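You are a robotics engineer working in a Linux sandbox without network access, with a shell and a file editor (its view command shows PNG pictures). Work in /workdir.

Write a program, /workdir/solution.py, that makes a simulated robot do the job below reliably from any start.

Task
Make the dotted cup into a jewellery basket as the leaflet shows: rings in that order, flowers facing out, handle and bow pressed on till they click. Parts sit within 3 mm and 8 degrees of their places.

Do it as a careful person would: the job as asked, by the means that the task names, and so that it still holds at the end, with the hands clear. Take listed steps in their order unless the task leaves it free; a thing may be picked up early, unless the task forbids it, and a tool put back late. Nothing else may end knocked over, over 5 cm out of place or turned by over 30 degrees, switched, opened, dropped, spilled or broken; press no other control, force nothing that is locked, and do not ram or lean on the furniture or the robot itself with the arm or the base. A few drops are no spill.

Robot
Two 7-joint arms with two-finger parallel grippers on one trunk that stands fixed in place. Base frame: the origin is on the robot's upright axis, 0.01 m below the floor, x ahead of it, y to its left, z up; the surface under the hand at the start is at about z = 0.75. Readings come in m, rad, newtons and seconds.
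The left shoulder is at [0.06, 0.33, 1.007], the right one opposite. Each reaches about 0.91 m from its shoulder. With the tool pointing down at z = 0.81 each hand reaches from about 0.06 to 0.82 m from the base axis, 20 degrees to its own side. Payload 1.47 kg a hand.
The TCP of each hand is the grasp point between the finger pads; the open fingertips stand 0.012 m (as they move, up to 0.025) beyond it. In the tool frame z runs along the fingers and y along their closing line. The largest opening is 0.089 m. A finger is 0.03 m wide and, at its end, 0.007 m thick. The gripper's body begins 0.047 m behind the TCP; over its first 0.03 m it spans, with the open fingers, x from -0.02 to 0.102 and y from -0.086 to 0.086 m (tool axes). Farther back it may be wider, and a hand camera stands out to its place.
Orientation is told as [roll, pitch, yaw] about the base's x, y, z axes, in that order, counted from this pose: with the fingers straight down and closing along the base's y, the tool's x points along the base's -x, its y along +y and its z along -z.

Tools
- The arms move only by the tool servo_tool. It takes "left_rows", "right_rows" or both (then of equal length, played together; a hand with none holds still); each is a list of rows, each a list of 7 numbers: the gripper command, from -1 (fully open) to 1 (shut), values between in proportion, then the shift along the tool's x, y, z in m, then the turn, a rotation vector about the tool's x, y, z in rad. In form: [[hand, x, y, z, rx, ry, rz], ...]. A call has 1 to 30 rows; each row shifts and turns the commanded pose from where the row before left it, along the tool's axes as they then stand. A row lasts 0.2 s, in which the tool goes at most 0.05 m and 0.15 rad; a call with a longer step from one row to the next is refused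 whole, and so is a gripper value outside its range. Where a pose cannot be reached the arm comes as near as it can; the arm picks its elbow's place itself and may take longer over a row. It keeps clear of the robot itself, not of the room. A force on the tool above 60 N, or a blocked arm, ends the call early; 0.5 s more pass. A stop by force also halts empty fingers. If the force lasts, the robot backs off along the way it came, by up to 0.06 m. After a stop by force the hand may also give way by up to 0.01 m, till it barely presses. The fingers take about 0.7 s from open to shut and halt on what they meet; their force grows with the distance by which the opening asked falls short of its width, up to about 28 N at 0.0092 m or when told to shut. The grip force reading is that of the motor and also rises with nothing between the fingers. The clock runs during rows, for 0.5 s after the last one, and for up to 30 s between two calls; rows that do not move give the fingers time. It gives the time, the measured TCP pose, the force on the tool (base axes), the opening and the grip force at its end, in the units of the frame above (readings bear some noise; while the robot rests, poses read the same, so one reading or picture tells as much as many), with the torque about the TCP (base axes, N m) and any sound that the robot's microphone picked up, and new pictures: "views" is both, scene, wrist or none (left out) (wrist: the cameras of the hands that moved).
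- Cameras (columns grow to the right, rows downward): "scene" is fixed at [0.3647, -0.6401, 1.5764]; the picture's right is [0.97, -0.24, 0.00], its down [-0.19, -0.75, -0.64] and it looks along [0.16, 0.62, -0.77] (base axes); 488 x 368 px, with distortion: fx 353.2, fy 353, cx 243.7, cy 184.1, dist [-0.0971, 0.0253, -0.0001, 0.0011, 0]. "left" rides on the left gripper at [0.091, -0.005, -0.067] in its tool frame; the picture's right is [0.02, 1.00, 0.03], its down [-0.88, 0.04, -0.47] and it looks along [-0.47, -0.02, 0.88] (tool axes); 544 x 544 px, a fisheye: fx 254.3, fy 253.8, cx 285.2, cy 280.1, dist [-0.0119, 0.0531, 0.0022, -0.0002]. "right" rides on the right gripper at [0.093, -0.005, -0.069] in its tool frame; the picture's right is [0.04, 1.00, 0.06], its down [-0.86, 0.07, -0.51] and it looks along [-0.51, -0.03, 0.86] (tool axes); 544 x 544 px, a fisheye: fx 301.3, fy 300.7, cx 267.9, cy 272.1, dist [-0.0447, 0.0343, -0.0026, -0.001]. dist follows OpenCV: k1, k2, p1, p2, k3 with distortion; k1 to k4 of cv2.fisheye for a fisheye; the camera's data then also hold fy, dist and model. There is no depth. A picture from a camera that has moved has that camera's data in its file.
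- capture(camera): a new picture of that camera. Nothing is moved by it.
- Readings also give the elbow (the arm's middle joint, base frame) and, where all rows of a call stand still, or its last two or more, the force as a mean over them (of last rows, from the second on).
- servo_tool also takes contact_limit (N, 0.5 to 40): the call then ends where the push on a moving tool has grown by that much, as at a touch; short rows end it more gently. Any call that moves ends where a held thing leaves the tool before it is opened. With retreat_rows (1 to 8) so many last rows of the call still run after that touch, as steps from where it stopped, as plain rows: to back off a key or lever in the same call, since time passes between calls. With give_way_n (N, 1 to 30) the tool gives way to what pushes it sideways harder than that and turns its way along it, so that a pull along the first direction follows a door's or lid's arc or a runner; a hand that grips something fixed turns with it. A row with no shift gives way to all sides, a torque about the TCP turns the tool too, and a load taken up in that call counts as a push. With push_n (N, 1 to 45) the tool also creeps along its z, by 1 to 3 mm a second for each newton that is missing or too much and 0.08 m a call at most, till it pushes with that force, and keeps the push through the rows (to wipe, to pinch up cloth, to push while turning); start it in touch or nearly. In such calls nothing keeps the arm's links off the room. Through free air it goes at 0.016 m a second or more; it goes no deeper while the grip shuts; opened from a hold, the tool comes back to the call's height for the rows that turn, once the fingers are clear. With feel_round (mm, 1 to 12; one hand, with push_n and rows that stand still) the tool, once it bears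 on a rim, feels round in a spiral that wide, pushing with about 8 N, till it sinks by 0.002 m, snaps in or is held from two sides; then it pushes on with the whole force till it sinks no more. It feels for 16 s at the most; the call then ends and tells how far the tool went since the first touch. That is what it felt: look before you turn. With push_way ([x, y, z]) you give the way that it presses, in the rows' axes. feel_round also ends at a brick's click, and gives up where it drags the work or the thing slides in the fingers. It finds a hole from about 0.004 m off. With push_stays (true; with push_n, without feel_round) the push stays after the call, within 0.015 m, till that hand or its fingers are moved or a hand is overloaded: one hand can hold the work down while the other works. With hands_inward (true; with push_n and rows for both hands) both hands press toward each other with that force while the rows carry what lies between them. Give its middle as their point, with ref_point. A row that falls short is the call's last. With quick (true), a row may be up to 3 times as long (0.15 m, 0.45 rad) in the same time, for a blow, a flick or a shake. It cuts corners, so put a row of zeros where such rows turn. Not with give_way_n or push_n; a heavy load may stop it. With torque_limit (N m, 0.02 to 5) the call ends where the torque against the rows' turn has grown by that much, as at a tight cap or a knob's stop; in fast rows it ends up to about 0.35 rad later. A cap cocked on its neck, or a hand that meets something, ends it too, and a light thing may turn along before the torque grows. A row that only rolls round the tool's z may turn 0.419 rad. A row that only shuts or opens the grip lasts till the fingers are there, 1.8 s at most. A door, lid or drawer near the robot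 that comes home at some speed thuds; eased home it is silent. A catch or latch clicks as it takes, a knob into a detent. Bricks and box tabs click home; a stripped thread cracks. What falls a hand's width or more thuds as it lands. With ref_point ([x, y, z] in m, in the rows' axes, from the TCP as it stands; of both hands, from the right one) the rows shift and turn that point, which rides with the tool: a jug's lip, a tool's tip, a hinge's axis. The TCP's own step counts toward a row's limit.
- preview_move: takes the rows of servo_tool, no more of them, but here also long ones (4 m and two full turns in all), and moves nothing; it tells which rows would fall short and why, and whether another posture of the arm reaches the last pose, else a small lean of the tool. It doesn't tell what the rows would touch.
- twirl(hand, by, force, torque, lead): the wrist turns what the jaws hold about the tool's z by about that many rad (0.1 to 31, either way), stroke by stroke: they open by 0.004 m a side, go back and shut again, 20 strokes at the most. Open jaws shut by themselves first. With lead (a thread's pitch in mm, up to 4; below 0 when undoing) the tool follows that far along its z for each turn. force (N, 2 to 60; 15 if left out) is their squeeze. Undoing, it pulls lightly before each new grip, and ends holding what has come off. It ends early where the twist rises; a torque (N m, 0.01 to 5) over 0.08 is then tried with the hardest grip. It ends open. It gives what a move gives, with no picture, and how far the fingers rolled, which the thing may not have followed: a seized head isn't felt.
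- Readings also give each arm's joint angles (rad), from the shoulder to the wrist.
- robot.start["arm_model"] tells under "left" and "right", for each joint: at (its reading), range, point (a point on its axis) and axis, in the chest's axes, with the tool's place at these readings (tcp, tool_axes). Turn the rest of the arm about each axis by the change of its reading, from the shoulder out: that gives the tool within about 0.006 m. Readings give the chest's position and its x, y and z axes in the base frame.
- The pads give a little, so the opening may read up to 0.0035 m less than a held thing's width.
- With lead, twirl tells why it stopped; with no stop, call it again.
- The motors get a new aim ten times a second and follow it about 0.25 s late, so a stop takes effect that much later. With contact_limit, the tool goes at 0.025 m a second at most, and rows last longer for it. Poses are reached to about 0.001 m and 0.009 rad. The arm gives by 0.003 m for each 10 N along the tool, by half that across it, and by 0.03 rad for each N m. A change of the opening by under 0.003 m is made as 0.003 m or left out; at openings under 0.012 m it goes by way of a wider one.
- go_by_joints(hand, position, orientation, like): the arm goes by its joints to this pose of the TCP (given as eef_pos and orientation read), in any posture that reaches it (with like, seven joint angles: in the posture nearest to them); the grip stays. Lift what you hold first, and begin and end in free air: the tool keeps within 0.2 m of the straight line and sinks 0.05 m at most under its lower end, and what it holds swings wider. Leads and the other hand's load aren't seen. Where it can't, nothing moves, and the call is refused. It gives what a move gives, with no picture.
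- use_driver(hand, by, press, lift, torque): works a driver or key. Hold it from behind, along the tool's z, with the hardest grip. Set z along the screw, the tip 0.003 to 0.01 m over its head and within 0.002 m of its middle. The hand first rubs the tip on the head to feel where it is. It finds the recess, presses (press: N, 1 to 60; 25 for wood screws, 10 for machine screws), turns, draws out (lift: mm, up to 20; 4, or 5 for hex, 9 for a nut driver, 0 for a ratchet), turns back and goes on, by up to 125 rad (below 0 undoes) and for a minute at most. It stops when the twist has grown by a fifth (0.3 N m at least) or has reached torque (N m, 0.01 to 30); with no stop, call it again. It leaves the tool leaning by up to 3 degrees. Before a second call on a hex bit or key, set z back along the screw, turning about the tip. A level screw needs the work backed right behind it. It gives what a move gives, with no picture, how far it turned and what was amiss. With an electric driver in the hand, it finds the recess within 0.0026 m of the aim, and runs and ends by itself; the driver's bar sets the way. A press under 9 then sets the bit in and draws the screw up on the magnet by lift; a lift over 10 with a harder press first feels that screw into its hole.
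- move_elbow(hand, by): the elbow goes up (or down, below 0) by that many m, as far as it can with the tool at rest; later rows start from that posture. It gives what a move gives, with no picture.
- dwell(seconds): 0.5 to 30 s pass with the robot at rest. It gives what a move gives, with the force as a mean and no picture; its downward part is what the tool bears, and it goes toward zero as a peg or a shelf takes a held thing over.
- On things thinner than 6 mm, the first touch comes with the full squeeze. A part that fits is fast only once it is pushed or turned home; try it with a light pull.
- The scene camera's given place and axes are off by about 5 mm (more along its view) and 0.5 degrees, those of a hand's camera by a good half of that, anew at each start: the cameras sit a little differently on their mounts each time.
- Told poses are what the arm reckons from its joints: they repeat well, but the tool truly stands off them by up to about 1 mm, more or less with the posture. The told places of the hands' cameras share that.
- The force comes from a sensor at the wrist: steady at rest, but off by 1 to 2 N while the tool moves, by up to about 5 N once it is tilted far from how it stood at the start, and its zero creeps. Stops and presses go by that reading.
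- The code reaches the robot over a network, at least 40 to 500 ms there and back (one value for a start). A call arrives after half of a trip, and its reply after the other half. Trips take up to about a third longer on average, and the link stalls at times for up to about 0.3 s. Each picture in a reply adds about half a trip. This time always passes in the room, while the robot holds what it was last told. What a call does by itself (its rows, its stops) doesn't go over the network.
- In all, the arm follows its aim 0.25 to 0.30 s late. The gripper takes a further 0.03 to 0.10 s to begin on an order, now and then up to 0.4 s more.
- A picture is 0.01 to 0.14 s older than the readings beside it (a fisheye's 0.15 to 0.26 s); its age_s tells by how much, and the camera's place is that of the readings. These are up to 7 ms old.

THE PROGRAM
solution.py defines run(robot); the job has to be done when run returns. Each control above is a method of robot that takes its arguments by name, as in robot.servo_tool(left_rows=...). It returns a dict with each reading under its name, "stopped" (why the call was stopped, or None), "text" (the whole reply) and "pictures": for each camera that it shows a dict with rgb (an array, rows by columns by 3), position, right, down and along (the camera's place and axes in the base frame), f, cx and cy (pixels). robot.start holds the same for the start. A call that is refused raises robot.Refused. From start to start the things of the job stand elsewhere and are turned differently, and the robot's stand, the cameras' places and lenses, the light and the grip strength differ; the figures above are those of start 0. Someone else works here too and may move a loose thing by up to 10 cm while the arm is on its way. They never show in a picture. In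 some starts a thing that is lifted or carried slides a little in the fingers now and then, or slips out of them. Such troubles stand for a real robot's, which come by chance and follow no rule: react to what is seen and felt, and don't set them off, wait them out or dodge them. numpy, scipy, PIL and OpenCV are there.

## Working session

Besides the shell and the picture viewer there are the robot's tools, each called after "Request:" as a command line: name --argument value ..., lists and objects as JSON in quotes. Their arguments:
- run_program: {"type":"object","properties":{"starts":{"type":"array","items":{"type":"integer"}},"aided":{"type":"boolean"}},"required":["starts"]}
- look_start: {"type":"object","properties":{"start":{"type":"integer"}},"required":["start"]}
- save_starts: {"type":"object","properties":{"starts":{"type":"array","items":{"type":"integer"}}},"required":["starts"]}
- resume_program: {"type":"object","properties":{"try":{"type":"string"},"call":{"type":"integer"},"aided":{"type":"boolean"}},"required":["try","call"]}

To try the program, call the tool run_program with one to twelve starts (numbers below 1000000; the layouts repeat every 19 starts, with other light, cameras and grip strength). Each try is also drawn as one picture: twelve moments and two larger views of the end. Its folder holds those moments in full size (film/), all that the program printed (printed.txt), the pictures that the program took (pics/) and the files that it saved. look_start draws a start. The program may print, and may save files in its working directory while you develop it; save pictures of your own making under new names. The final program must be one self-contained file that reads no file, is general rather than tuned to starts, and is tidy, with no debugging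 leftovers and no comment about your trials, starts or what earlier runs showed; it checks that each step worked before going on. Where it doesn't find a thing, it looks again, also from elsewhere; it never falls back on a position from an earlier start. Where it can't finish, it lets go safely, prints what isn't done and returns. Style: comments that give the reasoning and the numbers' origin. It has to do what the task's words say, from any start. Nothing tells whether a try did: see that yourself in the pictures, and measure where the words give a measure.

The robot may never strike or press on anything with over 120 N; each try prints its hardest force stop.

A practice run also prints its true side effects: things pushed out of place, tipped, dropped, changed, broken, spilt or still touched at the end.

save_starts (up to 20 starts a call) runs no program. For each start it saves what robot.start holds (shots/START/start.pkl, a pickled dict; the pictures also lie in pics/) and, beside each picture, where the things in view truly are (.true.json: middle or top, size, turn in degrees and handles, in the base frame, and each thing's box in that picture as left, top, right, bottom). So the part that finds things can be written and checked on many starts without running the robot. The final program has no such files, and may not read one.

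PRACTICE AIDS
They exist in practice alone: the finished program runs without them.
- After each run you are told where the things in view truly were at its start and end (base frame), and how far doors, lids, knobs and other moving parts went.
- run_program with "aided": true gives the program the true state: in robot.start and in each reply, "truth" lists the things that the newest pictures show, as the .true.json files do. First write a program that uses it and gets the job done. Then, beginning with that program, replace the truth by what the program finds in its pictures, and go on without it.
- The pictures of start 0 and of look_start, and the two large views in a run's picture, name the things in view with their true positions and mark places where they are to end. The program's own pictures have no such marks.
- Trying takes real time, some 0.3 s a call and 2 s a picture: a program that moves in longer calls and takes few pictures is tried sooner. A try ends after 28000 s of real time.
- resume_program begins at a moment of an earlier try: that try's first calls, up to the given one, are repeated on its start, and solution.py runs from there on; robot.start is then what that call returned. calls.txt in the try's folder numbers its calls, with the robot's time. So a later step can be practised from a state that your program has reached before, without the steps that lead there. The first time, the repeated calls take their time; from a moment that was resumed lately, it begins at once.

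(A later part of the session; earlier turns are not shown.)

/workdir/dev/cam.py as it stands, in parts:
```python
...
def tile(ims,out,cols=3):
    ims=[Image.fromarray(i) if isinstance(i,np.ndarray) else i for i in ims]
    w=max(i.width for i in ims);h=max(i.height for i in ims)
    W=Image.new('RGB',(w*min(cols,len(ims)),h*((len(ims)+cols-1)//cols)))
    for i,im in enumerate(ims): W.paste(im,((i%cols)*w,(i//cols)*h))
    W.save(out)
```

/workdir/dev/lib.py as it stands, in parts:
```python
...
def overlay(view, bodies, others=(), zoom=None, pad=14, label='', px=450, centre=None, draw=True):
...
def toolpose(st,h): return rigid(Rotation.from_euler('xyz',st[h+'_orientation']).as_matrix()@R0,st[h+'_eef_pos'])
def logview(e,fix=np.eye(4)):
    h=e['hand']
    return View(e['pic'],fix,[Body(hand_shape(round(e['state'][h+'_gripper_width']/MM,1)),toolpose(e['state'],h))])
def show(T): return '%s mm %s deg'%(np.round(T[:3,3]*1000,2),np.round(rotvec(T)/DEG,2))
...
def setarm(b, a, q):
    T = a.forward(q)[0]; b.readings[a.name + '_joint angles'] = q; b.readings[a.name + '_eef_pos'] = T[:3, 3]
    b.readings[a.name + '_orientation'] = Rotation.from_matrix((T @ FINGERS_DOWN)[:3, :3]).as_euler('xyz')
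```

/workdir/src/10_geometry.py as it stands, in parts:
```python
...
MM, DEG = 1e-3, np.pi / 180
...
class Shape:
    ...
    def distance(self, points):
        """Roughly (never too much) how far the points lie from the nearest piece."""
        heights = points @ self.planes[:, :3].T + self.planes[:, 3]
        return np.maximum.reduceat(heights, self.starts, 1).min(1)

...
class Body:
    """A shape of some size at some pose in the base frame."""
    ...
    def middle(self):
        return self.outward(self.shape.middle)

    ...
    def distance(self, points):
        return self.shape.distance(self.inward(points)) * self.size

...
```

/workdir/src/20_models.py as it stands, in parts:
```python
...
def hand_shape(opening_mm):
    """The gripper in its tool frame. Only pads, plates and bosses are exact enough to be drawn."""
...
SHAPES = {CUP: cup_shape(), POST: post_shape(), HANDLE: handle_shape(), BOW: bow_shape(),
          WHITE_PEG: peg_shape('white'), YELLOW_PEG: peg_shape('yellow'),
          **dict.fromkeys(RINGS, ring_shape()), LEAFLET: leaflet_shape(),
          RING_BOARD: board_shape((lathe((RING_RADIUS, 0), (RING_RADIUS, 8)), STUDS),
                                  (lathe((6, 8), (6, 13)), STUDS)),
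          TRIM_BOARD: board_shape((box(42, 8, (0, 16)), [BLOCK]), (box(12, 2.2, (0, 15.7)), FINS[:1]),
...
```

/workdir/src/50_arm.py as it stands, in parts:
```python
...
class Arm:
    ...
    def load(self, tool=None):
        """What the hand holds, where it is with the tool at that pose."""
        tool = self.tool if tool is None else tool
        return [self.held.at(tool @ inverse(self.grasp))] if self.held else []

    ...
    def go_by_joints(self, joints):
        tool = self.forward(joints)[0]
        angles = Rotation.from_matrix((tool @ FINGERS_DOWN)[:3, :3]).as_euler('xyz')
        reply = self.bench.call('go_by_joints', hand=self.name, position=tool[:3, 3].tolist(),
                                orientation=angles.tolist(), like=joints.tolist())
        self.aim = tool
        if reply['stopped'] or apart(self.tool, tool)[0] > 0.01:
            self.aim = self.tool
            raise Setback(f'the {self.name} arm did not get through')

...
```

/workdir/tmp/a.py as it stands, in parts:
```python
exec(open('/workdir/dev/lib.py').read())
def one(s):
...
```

Request:
run_program --starts '[13,4]' --aided true

```text
start 13: the program ran to its end; ended at 526 s after 336 calls; force stops 0; side effects: none; picture: runs/013_start13/film.png
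truly, at the start (base frame, m): basket body middle [0.656, 0.042, 0.762], turned -94.0 degrees; ring post middle [0.676, 0.342, 0.766], turned -81.0 degrees; wide gold ring middle [0.669, 0.259, 0.752], turned -77.0 degrees; blue stone ring middle [0.671, 0.187, 0.752], turned 97.0 degrees; red stone ring middle [0.598, 0.184, 0.752], turned 154.0 degrees; wide silver ring middle [0.596, 0.257, 0.752], turned 176.0 degrees; white flower peg middle [0.47, -0.299, 0.752], turned -139.0 degrees; yellow flower peg middle [0.763, -0.182, 0.747], turned 172.0 degrees; arched handle middle [0.661, -0.211, 0.791], turned -93.0 degrees; white bow middle [0.633, -0.25, 0.747], turned -102.0 degrees; trim board middle [0.63, -0.251, 0.75], turned -93.0 degrees; ring board middle [0.679, 0.26, 0.745], turned -88.0 degrees; jewellery basket leaflet middle [0.911, -0.043, 0.868], turned -97.0 degrees
truly, at the end (base frame, m): basket body middle [0.38, 0.002, 0.762], turned -88.0 degrees; ring post middle [0.38, 0.003, 0.766], turned -123.0 degrees; blue stone ring middle [0.671, 0.187, 0.752], turned 97.0 degrees; red stone ring middle [0.598, 0.184, 0.752], turned 154.0 degrees; wide silver ring middle [0.596, 0.257, 0.752], turned 176.0 degrees; white flower peg middle [0.47, -0.299, 0.752], turned -139.0 degrees; yellow flower peg middle [0.763, -0.182, 0.747], turned 172.0 degrees; arched handle middle [0.661, -0.211, 0.791], turned -93.0 degrees; white bow middle [0.633, -0.25, 0.747], turned -102.0 degrees; ring board middle [0.679, 0.26, 0.745], turned -88.0 degrees; trim board middle [0.63, -0.251, 0.75], turned -93.0 degrees; jewellery basket leaflet middle [0.911, -0.043, 0.868], turned -97.0 degrees
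truly, parts that move: teal box left side turns from 90 (shut) to 0 (open) degrees: -0 at the start, -0 to -0 on the way, -0 at the end
setback: the left arm did not get through
setback: the gold ring is not where it was
setback: the gold ring is not where it was
Traceback (most recent call last):
  File "solution.py", line 1643, in run
    spy.tag = name; persist(b, install, name)
                    ~~~~~~~^^^^^^^^^^^^^^^^^^
  File "solution.py", line 1589, in persist
    raise Setback('gave up')
<run_path>.Setback: gave up
525.5 336 67.907145938

start 4: the program ran to its end; ended at 484 s after 327 calls; force stops 0; side effects: none; picture: runs/013_start4/film.png
truly, at the start (base frame, m): basket body middle [0.712, -0.04, 0.776], turned -84.0 degrees; ring post middle [0.688, 0.332, 0.78], turned -58.0 degrees; wide gold ring middle [0.629, 0.25, 0.766], turned -105.0 degrees; blue stone ring middle [0.7, 0.22, 0.766], turned 91.0 degrees; red stone ring middle [0.599, 0.18, 0.766], turned -51.0 degrees; wide silver ring middle [0.668, 0.15, 0.766], turned 160.0 degrees; white flower peg middle [0.427, -0.299, 0.76], turned 2.0 degrees; yellow flower peg middle [0.581, -0.403, 0.76], turned -62.0 degrees; arched handle middle [0.62, -0.263, 0.806], turned -109.0 degrees; white bow middle [0.572, -0.239, 0.76], turned 27.0 degrees; trim board middle [0.578, -0.294, 0.763], turned -109.0 degrees; ring board middle [0.708, 0.215, 0.758], turned -114.0 degrees
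truly, at the end (base frame, m): basket body middle [0.38, 0.0, 0.776], turned -90.0 degrees; ring post middle [0.38, 0.0, 0.78], turned -101.0 degrees; wide gold ring middle [0.629, 0.25, 0.766], turned -105.0 degrees; blue stone ring middle [0.38, -0.001, 0.762], turned 105.0 degrees; red stone ring middle [0.599, 0.18, 0.766], turned -51.0 degrees; wide silver ring middle [0.668, 0.15, 0.766], turned 160.0 degrees; white flower peg middle [0.368, -0.426, 0.755], turned -147.0 degrees; yellow flower peg middle [0.581, -0.403, 0.76], turned -62.0 degrees; arched handle middle [0.62, -0.263, 0.806], turned -109.0 degrees; white bow middle [0.572, -0.239, 0.76], turned 27.0 degrees; trim board middle [0.578, -0.294, 0.763], turned -109.0 degrees
setback: go_by_joints was refused: it found no way there; nothing moved
setback: go_by_joints was refused: it found no way there; nothing moved
setback: the right arm did not get through
Traceback (most recent call last):
  File "solution.py", line 1643, in run
    spy.tag = name; persist(b, install, name)
                    ~~~~~~~^^^^^^^^^^^^^^^^^^
  File "solution.py", line 1589, in persist
    raise Setback('gave up')
<run_path>.Setback: gave up
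483.7 327 61.265866487
```

```bash
cd /workdir && cat >> dev/lib.py <<'EOF'
def runlog(d):
    d = d if '/' in d else '/workdir/runs/%03d_start%s' % (int(d.split(':')[0]), d.split(':')[1])
    L = pickle.load(open(d + '/log.pkl', 'rb')); L['dir'] = d
    return L
def runview(L, e):
    e['pic']['rgb'] = np.array(Image.open('%s/pics/%03d_%s.png' % (L['dir'], e['n'], e['hand'])).convert('RGB'))
    v = logview(e, L['fix'][e['hand']]); o = 'left' if e['hand'] == 'right' else 'right'
    v.screens.append(Body(hand_shape(round(e['state'][o + '_gripper_width'] / MM, 1)), toolpose(e['state'], o))); v.e = e
    return v
def belief(L, n):
    b = [x for x in L['beliefs'] if x[0] >= n][0]
    return {k: Body(SHAPES[k], p, s, k) for k, (p, s, m) in b[1].items()}
EOF
cat > dev/calls.py <<'EOF'
# usage: calls.py RUN:START from to [j]
exec(open('/workdir/dev/lib.py').read())
L=runlog(sys.argv[1]); a,b=int(sys.argv[2]),int(sys.argv[3]); J=len(sys.argv)>4
f=lambda v,k=1,d=0:' '.join('%.*f'%(d,x*k) for x in v)
rows=[(e['n'],'%d   pic %s %s'%(e['n'],e['hand'],e['where'].split('/')[-1])) for e in L['log'] if a<=e['n']<=b]
for n,tag,where,name,kw,r in L['calls']:
    if a<=n<=b and name!='dwell':
        h=kw.get('hand') or ('left' if 'left_rows' in kw else 'right'); T=toolpose(r,h)
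        o='%d %s %s p[%s] z[%s] F[%s] w%.1f %s'%(n,'/'.join(where.split('/')[-4:]).replace('persist/','').replace('go_by_joints','J'),h[0],f(T[:3,3],1000,1),f(T[:3,2],1,1),f(r[h+'_force'],1,1),r[h+'_gripper_width']*1000,r['stopped'] or '')
        if J and name=='go_by_joints': o+=' like[%s] got[%s] off %.1f'%(f(kw['like'],1,2),f(r[h+'_joint angles'],1,2),np.linalg.norm(T[:3,3]-kw['position'])*1000)
        o+=' '.join(l for l in r['text'].split('\n') if any(w in l for w in('sound','click','reach','thud','microphone')))
        rows.append((n,o))
print('\n'.join(o for _,o in sorted(rows)))
EOF
cat > dev/see.py <<'EOF'
# usage: see.py RUN:START name n1,n2,.. [px] [pad] [raw]   (n or n@m: belief at call m)
exec(open('/workdir/dev/lib.py').read())
L=runlog(sys.argv[1]); px=int(sys.argv[4]) if len(sys.argv)>4 else 320; pad=int(sys.argv[5]) if len(sys.argv)>5 else 30; ims=[]
for x in sys.argv[3].split(','):
    n,m=(x.split('@')*2)[:2]; e=[e for e in L['log'] if e['n']==int(n)][0]; v=runview(L,e); B=belief(L,int(m))
    c=[b for k,b in B.items() if k.startswith(sys.argv[2])]
    near=[b for b in B.values() if c and b not in c and b.distance(c[0].middle[None])[0]<0.06]
    ims.append(overlay(v,c+near,centre=c,px=px,pad=pad,label=n+' '+e['hand'],draw=len(sys.argv)<7) if c else cv2.resize(v.raw,(px,px),interpolation=cv2.INTER_AREA))
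tile(ims,'/workdir/tmp/a.png',min(len(ims),1600//px))
EOF
cat runs/013_start13/notes.txt runs/013_start4/notes.txt | cut -c1-160 | grep -v leafle; python3 - <<'EOF'
exec(open('/workdir/dev/lib.py').read())
for d in('13:13','13:4'):
    L=runlog(d)
    for n,tag,where,name,kw,r in L['calls']:
        if name=='go_by_joints':
            h=kw['hand']; off=np.linalg.norm(np.array(r[h+'_eef_pos'])-kw['position'])
            if off>0.006 or r['stopped']: print(d,n,where,off,r['stopped'],np.round(kw['like'],2),r[h+'_joint angles'],r['text'][:200])
EOF
tail -12 runs/013_start4/calls.txt | cut -c1-300
```

```text
71: ['gold ring', 'blue stone ring', 'red stone ring', 'silver ring']
140: 1.04 735.86
177: align ring post 0.85 [  6.36  -0.8  -11.86] [-0.49 -0.78 -0.  ]
181: align ring post 0.84 [1.34 0.36 0.13] [-0.14 -0.12  0.  ]
185: align ring post 0.85 [0.25 0.37 0.09] [ 0.15 -0.03  0.  ]
189: touch ring post left 2.57 F [0.  0.  0.2] w 14.4 stopped in row 11 (left hand): the force on the tool changed by as much as was asked; the commanded pose n
196: seated ring post 0.84 [0.11 0.36 4.73] [ 0.1   0.02 -1.3 ]
67: ['gold ring', 'blue stone ring', 'red stone ring', 'silver ring']
141: 1.08 748.96
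177: align ring post 0.86 [  6.83   1.16 -18.72] [0.3  0.21 0.  ]
181: align ring post 0.83 [ 0.28 -0.26  0.48] [0.34 0.23 0.  ]
185: align ring post 0.84 [ 0.05 -0.35  0.3 ] [-0.18  0.05  0.  ]
189: touch ring post left 2.58 F [-0.1  0.1  0.5] w 14.7 stopped in row 12 (left hand): the force on the tool changed by as much as was asked; the commanded pos
196: seated ring post 0.88 [0.18 0.13 4.85] [ 0.12 -0.47  0.  ]
231: align gold ring 0.79 [ -0.88  -0.62 -18.06] [-0.57  0.38  0.  ]
235: align gold ring 0.72 [1.29 0.29 0.17] [-0.67 -0.95  0.01]
239: align gold ring 0.71 [0.18 0.23 0.37] [ 0.12 -0.67 -0.  ]
242: touch gold ring left 0.21 F [-0.1  0.1 -0.1] w 23.7 None []
249: seated gold ring 0.85 [0.87 0.44 9.07] [-1.57  0.72  0.35]
13:13 226 persist/install/bring/go/travel/go_by_joints 0.00100457377250906 stopped (left hand): the held thing left the tool; the commanded pose is now the measured one [ 0.8   0.14  0.    2.27 -0.01  0.71  0.03] [0.778, 0.133, 0.028, 2.281, -0.03, 0.703, 0.045] time: 365.9
left_eef_pos: [0.3792, 0.0007, 0.8416]
left_orientation: [-0.014, 0.025, 2.36]
left_force: [0.0, 0.1, 0.4]
left_moment: [-0.02, 0.0, 0.01]
left_gripper_width: 0.0
left_finger_force: 22.1
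l
13:4 327 persist/clear_hands/set_down/bring/go/travel/go_by_joints 0.1284494287354382 stopped (right hand): the held thing left the tool; the commanded pose is now the measured one [-0.29  0.47  0.    2.31 -2.18 -0.92  0.44] [-0.213, 0.171, -0.056, 2.238, -2.3, -1.171, 0.752] time: 483.7
left_eef_pos: [0.3306, 0.3604, 1.0002]
left_orientation: [0.002, -0.005, -1.002]
left_force: [0.0, 0.7, 0.2]
left_moment: [-0.1, -0.04, 0.03]
left_gripper_width: 0.0888
left_finger_force: 
314 470.0 s dwell
315 470.1 s capture
316 471.0 s servo_tool
317 474.5 s servo_tool
318 475.5 s servo_tool
319 477.2 s servo_tool
320 478.4 s servo_tool
321 479.5 s dwell
322 479.6 s capture
323 481.1 s servo_tool
324 482.8 s go_by_joints
325 483.7 s go_by_joints
```

```bash
cd /workdir && python3 dev/calls.py 13:13 208 228; python3 dev/calls.py 13:4 262 330 j| grep -v "pic\|jaws" | cut -c1-230; python3 - <<'EOF'
exec(open('/workdir/dev/lib.py').read())
L=runlog('13:13'); print([c[5]['text'] for c in L['calls'] if c[0]==226][0][-700:])
print(L['log'][-1]['truth']['wide gold ring'])
EOF
ls runs/013_start4/pics | tail -4
```

```text
208   pic left close_ups
209 take/go/travel/J l p[660.6 312.2 833.9] z[0.2 0.3 -0.9] F[2.0 1.6 0.3] w88.8 
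210 take/go/travel/J l p[668.6 259.0 815.9] z[-0.0 0.0 -1.0] F[0.1 -0.1 0.0] w88.8 
211 install/take/jaws l p[668.8 258.8 815.2] z[-0.0 0.0 -1.0] F[0.0 0.1 0.2] w33.6 
213   pic left take
214 install/take/line l p[668.8 258.8 815.2] z[-0.0 0.0 -1.0] F[0.1 0.2 0.2] w33.6 
215 install/take/line l p[668.4 259.2 789.8] z[-0.0 0.0 -1.0] F[0.1 0.2 0.5] w33.6 
217   pic left take
218 install/take/line l p[668.5 259.2 789.9] z[-0.0 0.0 -1.0] F[0.1 0.1 0.4] w33.6 
219 install/take/line l p[668.5 259.1 776.3] z[-0.0 0.0 -1.0] F[0.0 -0.1 0.4] w33.6 
220 install/take/jaws l p[668.5 259.0 776.4] z[-0.0 0.0 -1.0] F[0.1 0.1 0.6] w22.5 
221 install/take/line l p[668.4 259.2 792.1] z[-0.0 0.0 -1.0] F[0.0 0.1 0.0] w22.5 
222 install/take/rise/line l p[667.9 259.2 815.9] z[-0.0 0.0 -1.0] F[0.0 0.1 0.1] w22.5 
224   pic left take
225 install/bring/rise/line l p[668.2 259.3 831.8] z[-0.0 0.0 -1.0] F[-0.2 0.1 0.0] w22.5 
226 bring/go/travel/J l p[379.2 0.7 841.6] z[0.0 -0.0 -1.0] F[0.0 0.1 0.4] w0.0 stopped (left hand): the held thing left the tool; the commanded pose is now the measured one
227 clear_hands/park/travel/J r p[335.2 -210.5 906.6] z[-0.3 0.6 -0.8] F[-0.2 0.0 0.0] w88.5 
228 clear_hands/park/travel/J r p[329.8 -360.1 1000.4] z[-0.0 -0.0 -1.0] F[0.2 0.7 -0.3] w88.5 
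264 take/go/travel/J r p[435.4 -298.9 840.1] z[0.2 0.6 -0.8] F[-0.3 0.2 -0.3] w88.8  like[-0.41 0.39 -0.01 2.20 -2.27 -0.87 -0.79] got[-0.40 0.39 -0.02 2.20 -2.26 -0.87 -0.80] off 0.4
265 take/go/travel/J r p[428.0 -318.5 823.1] z[-0.0 0.7 -0.7] F[-0.1 0.5 -0.3] w88.8  like[-0.47 0.65 0.00 1.96 -2.37 -1.11 0.49] got[-0.45 0.65 -0.03 1.97 -2.35 -1.12 0.48] off 0.2
269 install/take/line r p[427.3 -318.6 823.5] z[-0.0 0.7 -0.7] F[-0.1 0.2 -0.3] w18.3 
270 install/take/line r p[427.1 -318.5 797.8] z[-0.0 0.7 -0.7] F[-0.4 0.4 -0.5] w18.3 
273 install/take/line r p[427.0 -318.4 798.0] z[-0.0 0.7 -0.7] F[-0.4 0.4 -0.3] w18.3 
274 install/take/line r p[427.7 -318.4 782.7] z[-0.0 0.7 -0.7] F[-0.4 0.1 -0.3] w18.3 
276 install/take/line r p[428.1 -318.5 799.0] z[-0.0 0.7 -0.7] F[-0.6 0.4 -0.5] w8.7 
277 install/take/rise/line r p[428.1 -318.4 823.5] z[-0.0 0.7 -0.7] F[-0.2 0.2 -0.5] w8.7 
280 install/bring/rise/line r p[428.0 -318.9 847.4] z[-0.0 0.7 -0.7] F[-0.4 0.5 -0.4] w8.7 
281 bring/go/travel/J r p[428.2 -318.0 948.2] z[-0.0 0.7 -0.7] F[-0.1 0.1 -0.3] w8.7  like[-0.44 0.41 0.00 1.90 -2.43 -1.33 0.72] got[-0.41 0.40 -0.03 1.91 -2.42 -1.33 0.72] off 0.6
282 bring/go/travel/J r p[687.2 -251.1 979.9] z[0.7 0.4 -0.6] F[-0.4 0.0 -0.4] w8.7  like[-0.18 0.41 0.00 1.82 -1.72 -0.54 0.69] got[-0.16 0.41 -0.02 1.81 -1.72 -0.55 0.70] off 0.2
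284 bring/go/travel/J r p[687.3 -251.2 1009.0] z[0.7 0.4 -0.6] F[0.0 0.1 -0.4] w8.7  like[-0.17 0.39 0.00 1.71 -1.92 -0.56 0.93] got[-0.16 0.39 -0.01 1.72 -1.91 -0.57 0.92] off 0.4
285 bring/go/travel/J r p[378.9 -218.3 819.1] z[-0.0 0.7 -0.7] F[-0.6 0.4 -0.3] w8.7  like[-0.29 0.46 0.00 2.33 -2.17 -0.91 0.42] got[-0.28 0.46 -0.01 2.33 -2.16 -0.91 0.42] off 1.1
288 clear_hands/set_down/line r p[379.3 -219.8 784.6] z[-0.0 0.7 -0.7] F[-0.6 0.3 -0.3] w8.7 
289 clear_hands/set_down/line r p[379.4 -219.8 779.8] z[-0.0 0.7 -0.7] F[-0.3 0.3 0.2] w8.7 stopped in row 9 (right hand): the force on the tool changed by as much as was asked; the commanded pose now lies on the row's line, as fa
291 clear_hands/set_down/let_go/line r p[379.6 -220.1 795.8] z[-0.0 0.7 -0.7] F[-0.3 0.3 -0.5] w18.9 
292 set_down/let_go/rise/line r p[378.9 -219.7 835.7] z[-0.0 0.7 -0.7] F[-0.3 0.3 -0.5] w18.9 
293 clear_hands/park/travel/J r p[574.6 -330.3 916.2] z[0.7 0.0 -0.7] F[-0.5 -0.1 -0.3] w18.9  like[-0.23 0.05 -0.01 2.40 -1.44 -0.21 0.95] got[-0.22 0.05 -0.03 2.41 -1.44 -0.21 0.94] off 0.9
294 clear_hands/park/travel/J r p[511.4 -454.5 1004.4] z[0.4 -0.4 -0.8] F[-0.4 0.5 -0.4] w18.9  like[-0.17 -0.34 -0.01 2.48 -0.72 0.55 1.49] got[-0.19 -0.34 0.01 2.48 -0.71 0.55 1.49] off 0.7
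295 clear_hands/park/travel/J r p[329.8 -359.6 999.4] z[0.0 -0.0 -1.0] F[-0.5 0.0 -0.4] w18.9  like[-0.11 -0.73 0.00 2.56 0.00 1.31 2.03] got[-0.15 -0.73 0.03 2.56 0.02 1.30 2.02] off 0.7
297 close_ups/look_at/travel/J r p[376.5 -131.9 829.8] z[0.2 -0.1 -1.0] F[-0.1 -0.1 -0.1] w88.8  like[0.64 -0.11 0.00 2.64 -0.43 0.58 2.71] got[0.60 -0.11 0.04 2.63 -0.42 0.58 2.70] off 0.5
300 close_ups/look_at/travel/J r p[381.3 -155.0 836.0] z[0.3 -0.3 -0.9] F[-0.4 0.0 -0.4] w88.8  like[0.64 -0.13 0.02 2.64 -0.66 0.68 0.54] got[0.68 -0.13 -0.02 2.63 -0.66 0.68 0.54] off 0.1
301 close_ups/look_at/travel/J r p[396.1 -176.6 852.0] z[0.4 -0.4 -0.8] F[-0.4 0.0 -0.4] w88.8  like[0.68 -0.15 0.00 2.64 -0.90 0.78 -1.62] got[0.75 -0.15 -0.06 2.63 -0.91 0.79 -1.61] off 0.6
304 close_ups/look_at/travel/J r p[464.5 -156.7 856.1] z[0.6 0.1 -0.8] F[-0.4 -0.1 -0.5] w88.8  like[0.32 -0.06 -0.03 2.61 -1.50 0.09 -1.97] got[0.34 -0.06 -0.06 2.60 -1.51 0.09 -1.96] off 0.5
305 close_ups/look_at/travel/J r p[376.0 -190.5 855.8] z[0.2 0.5 -0.9] F[-0.6 -0.1 0.1] w88.8  like[-0.11 0.02 0.00 2.58 -2.10 -0.60 -2.33] got[0.14 0.02 -0.26 2.58 -2.09 -0.60 -2.34] off 0.5
308 take/go/travel/J r p[378.6 -206.8 831.1] z[0.1 0.6 -0.8] F[-0.4 0.0 -0.1] w88.8  like[-0.09 0.25 -0.13 2.46 -2.12 -0.77 -0.98] got[-0.07 0.26 -0.14 2.45 -2.11 -0.77 -0.98] off 0.5
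309 take/go/travel/J r p[380.3 -219.9 817.9] z[0.0 0.7 -0.7] F[-0.4 0.5 -0.4] w88.8  like[-0.32 0.48 0.00 2.33 -2.14 -0.93 0.38] got[-0.30 0.48 -0.01 2.33 -2.14 -0.93 0.38] off 0.6
313 install/take/line r p[379.2 -220.4 817.7] z[-0.0 0.7 -0.7] F[-0.5 0.3 -0.4] w17.7 
314 install/take/line r p[379.2 -220.1 792.4] z[-0.0 0.7 -0.7] F[-0.4 0.1 -0.3] w17.7 
317 install/take/line r p[379.3 -219.9 792.6] z[-0.0 0.7 -0.7] F[-0.4 0.1 -0.2] w17.7 
318 install/take/line r p[380.1 -219.5 779.0] z[-0.0 0.7 -0.7] F[-0.5 0.2 -0.2] w17.7 
320 install/take/line r p[379.8 -219.4 794.8] z[-0.0 0.7 -0.7] F[-0.5 0.2 -0.5] w8.7 
321 install/take/rise/line r p[379.5 -220.3 819.3] z[-0.0 0.7 -0.7] F[-0.5 0.4 -0.4] w8.7 
324 install/bring/rise/line r p[379.6 -220.0 847.6] z[-0.0 0.7 -0.7] F[-0.4 0.3 -0.4] w8.7 
325 bring/go/travel/J r p[378.9 -219.6 947.5] z[-0.0 0.7 -0.7] F[-0.3 0.6 -0.4] w8.7  like[-0.27 0.17 0.00 2.24 -2.31 -1.16 0.76] got[-0.21 0.17 -0.05 2.24 -2.30 -1.17 0.75] off 0.5
327 bring/go/travel/J r p[379.4 -219.7 947.8] z[-0.0 0.7 -0.7] F[-0.4 0.1 -1.6] w0.0 stopped (right hand): the held thing left the tool; the commanded pose is now the measured one like[-0.29 0.47 0.00 2.31 -2.18 -0.92 0.44] got[-0
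 0.1, 0.4]
left_moment: [-0.02, 0.0, 0.01]
left_gripper_width: 0.0
left_finger_force: 22.1
left_joint angles: [0.778, 0.133, 0.028, 2.281, -0.03, 0.703, 0.045]
left_elbow: [0.1229, 0.2649, 1.2911]
right_eef_pos: [0.353, -0.1136, 0.8284]
right_orientation: [-1.182, 0.28, -2.821]
right_force: [0.0, 0.0, 0.1]
right_moment: [0.02, -0.03, -0.06]
right_gripper_width: 0.0885
right_finger_force: 0.0
right_joint angles: [0.045, 0.234, -0.009, 2.557, 1.281, 1.281, -1.511]
right_elbow: [0.1789, -0.3251, 1.2799]
chest position: [-0.0, -0.0, 1.0068]
chest axes: [[1.0, 0.0, 0.0], [0.0, 1.0, 0.0], [0.0, 0.0, 1.0]]
stopped (left hand): the held thing left the tool; the commanded pose is now the measured one
{'name': 'wide gold ring', 'centre': [0.38, 0.002, 0.748], 'size': [0.023, 0.023, 0.006], 'yaw': -122.0, 'tilt': 0, 'foot_top_z': [0.745, 0.751]}
356_right.json
356_right.png
363_right.json
363_right.png
```

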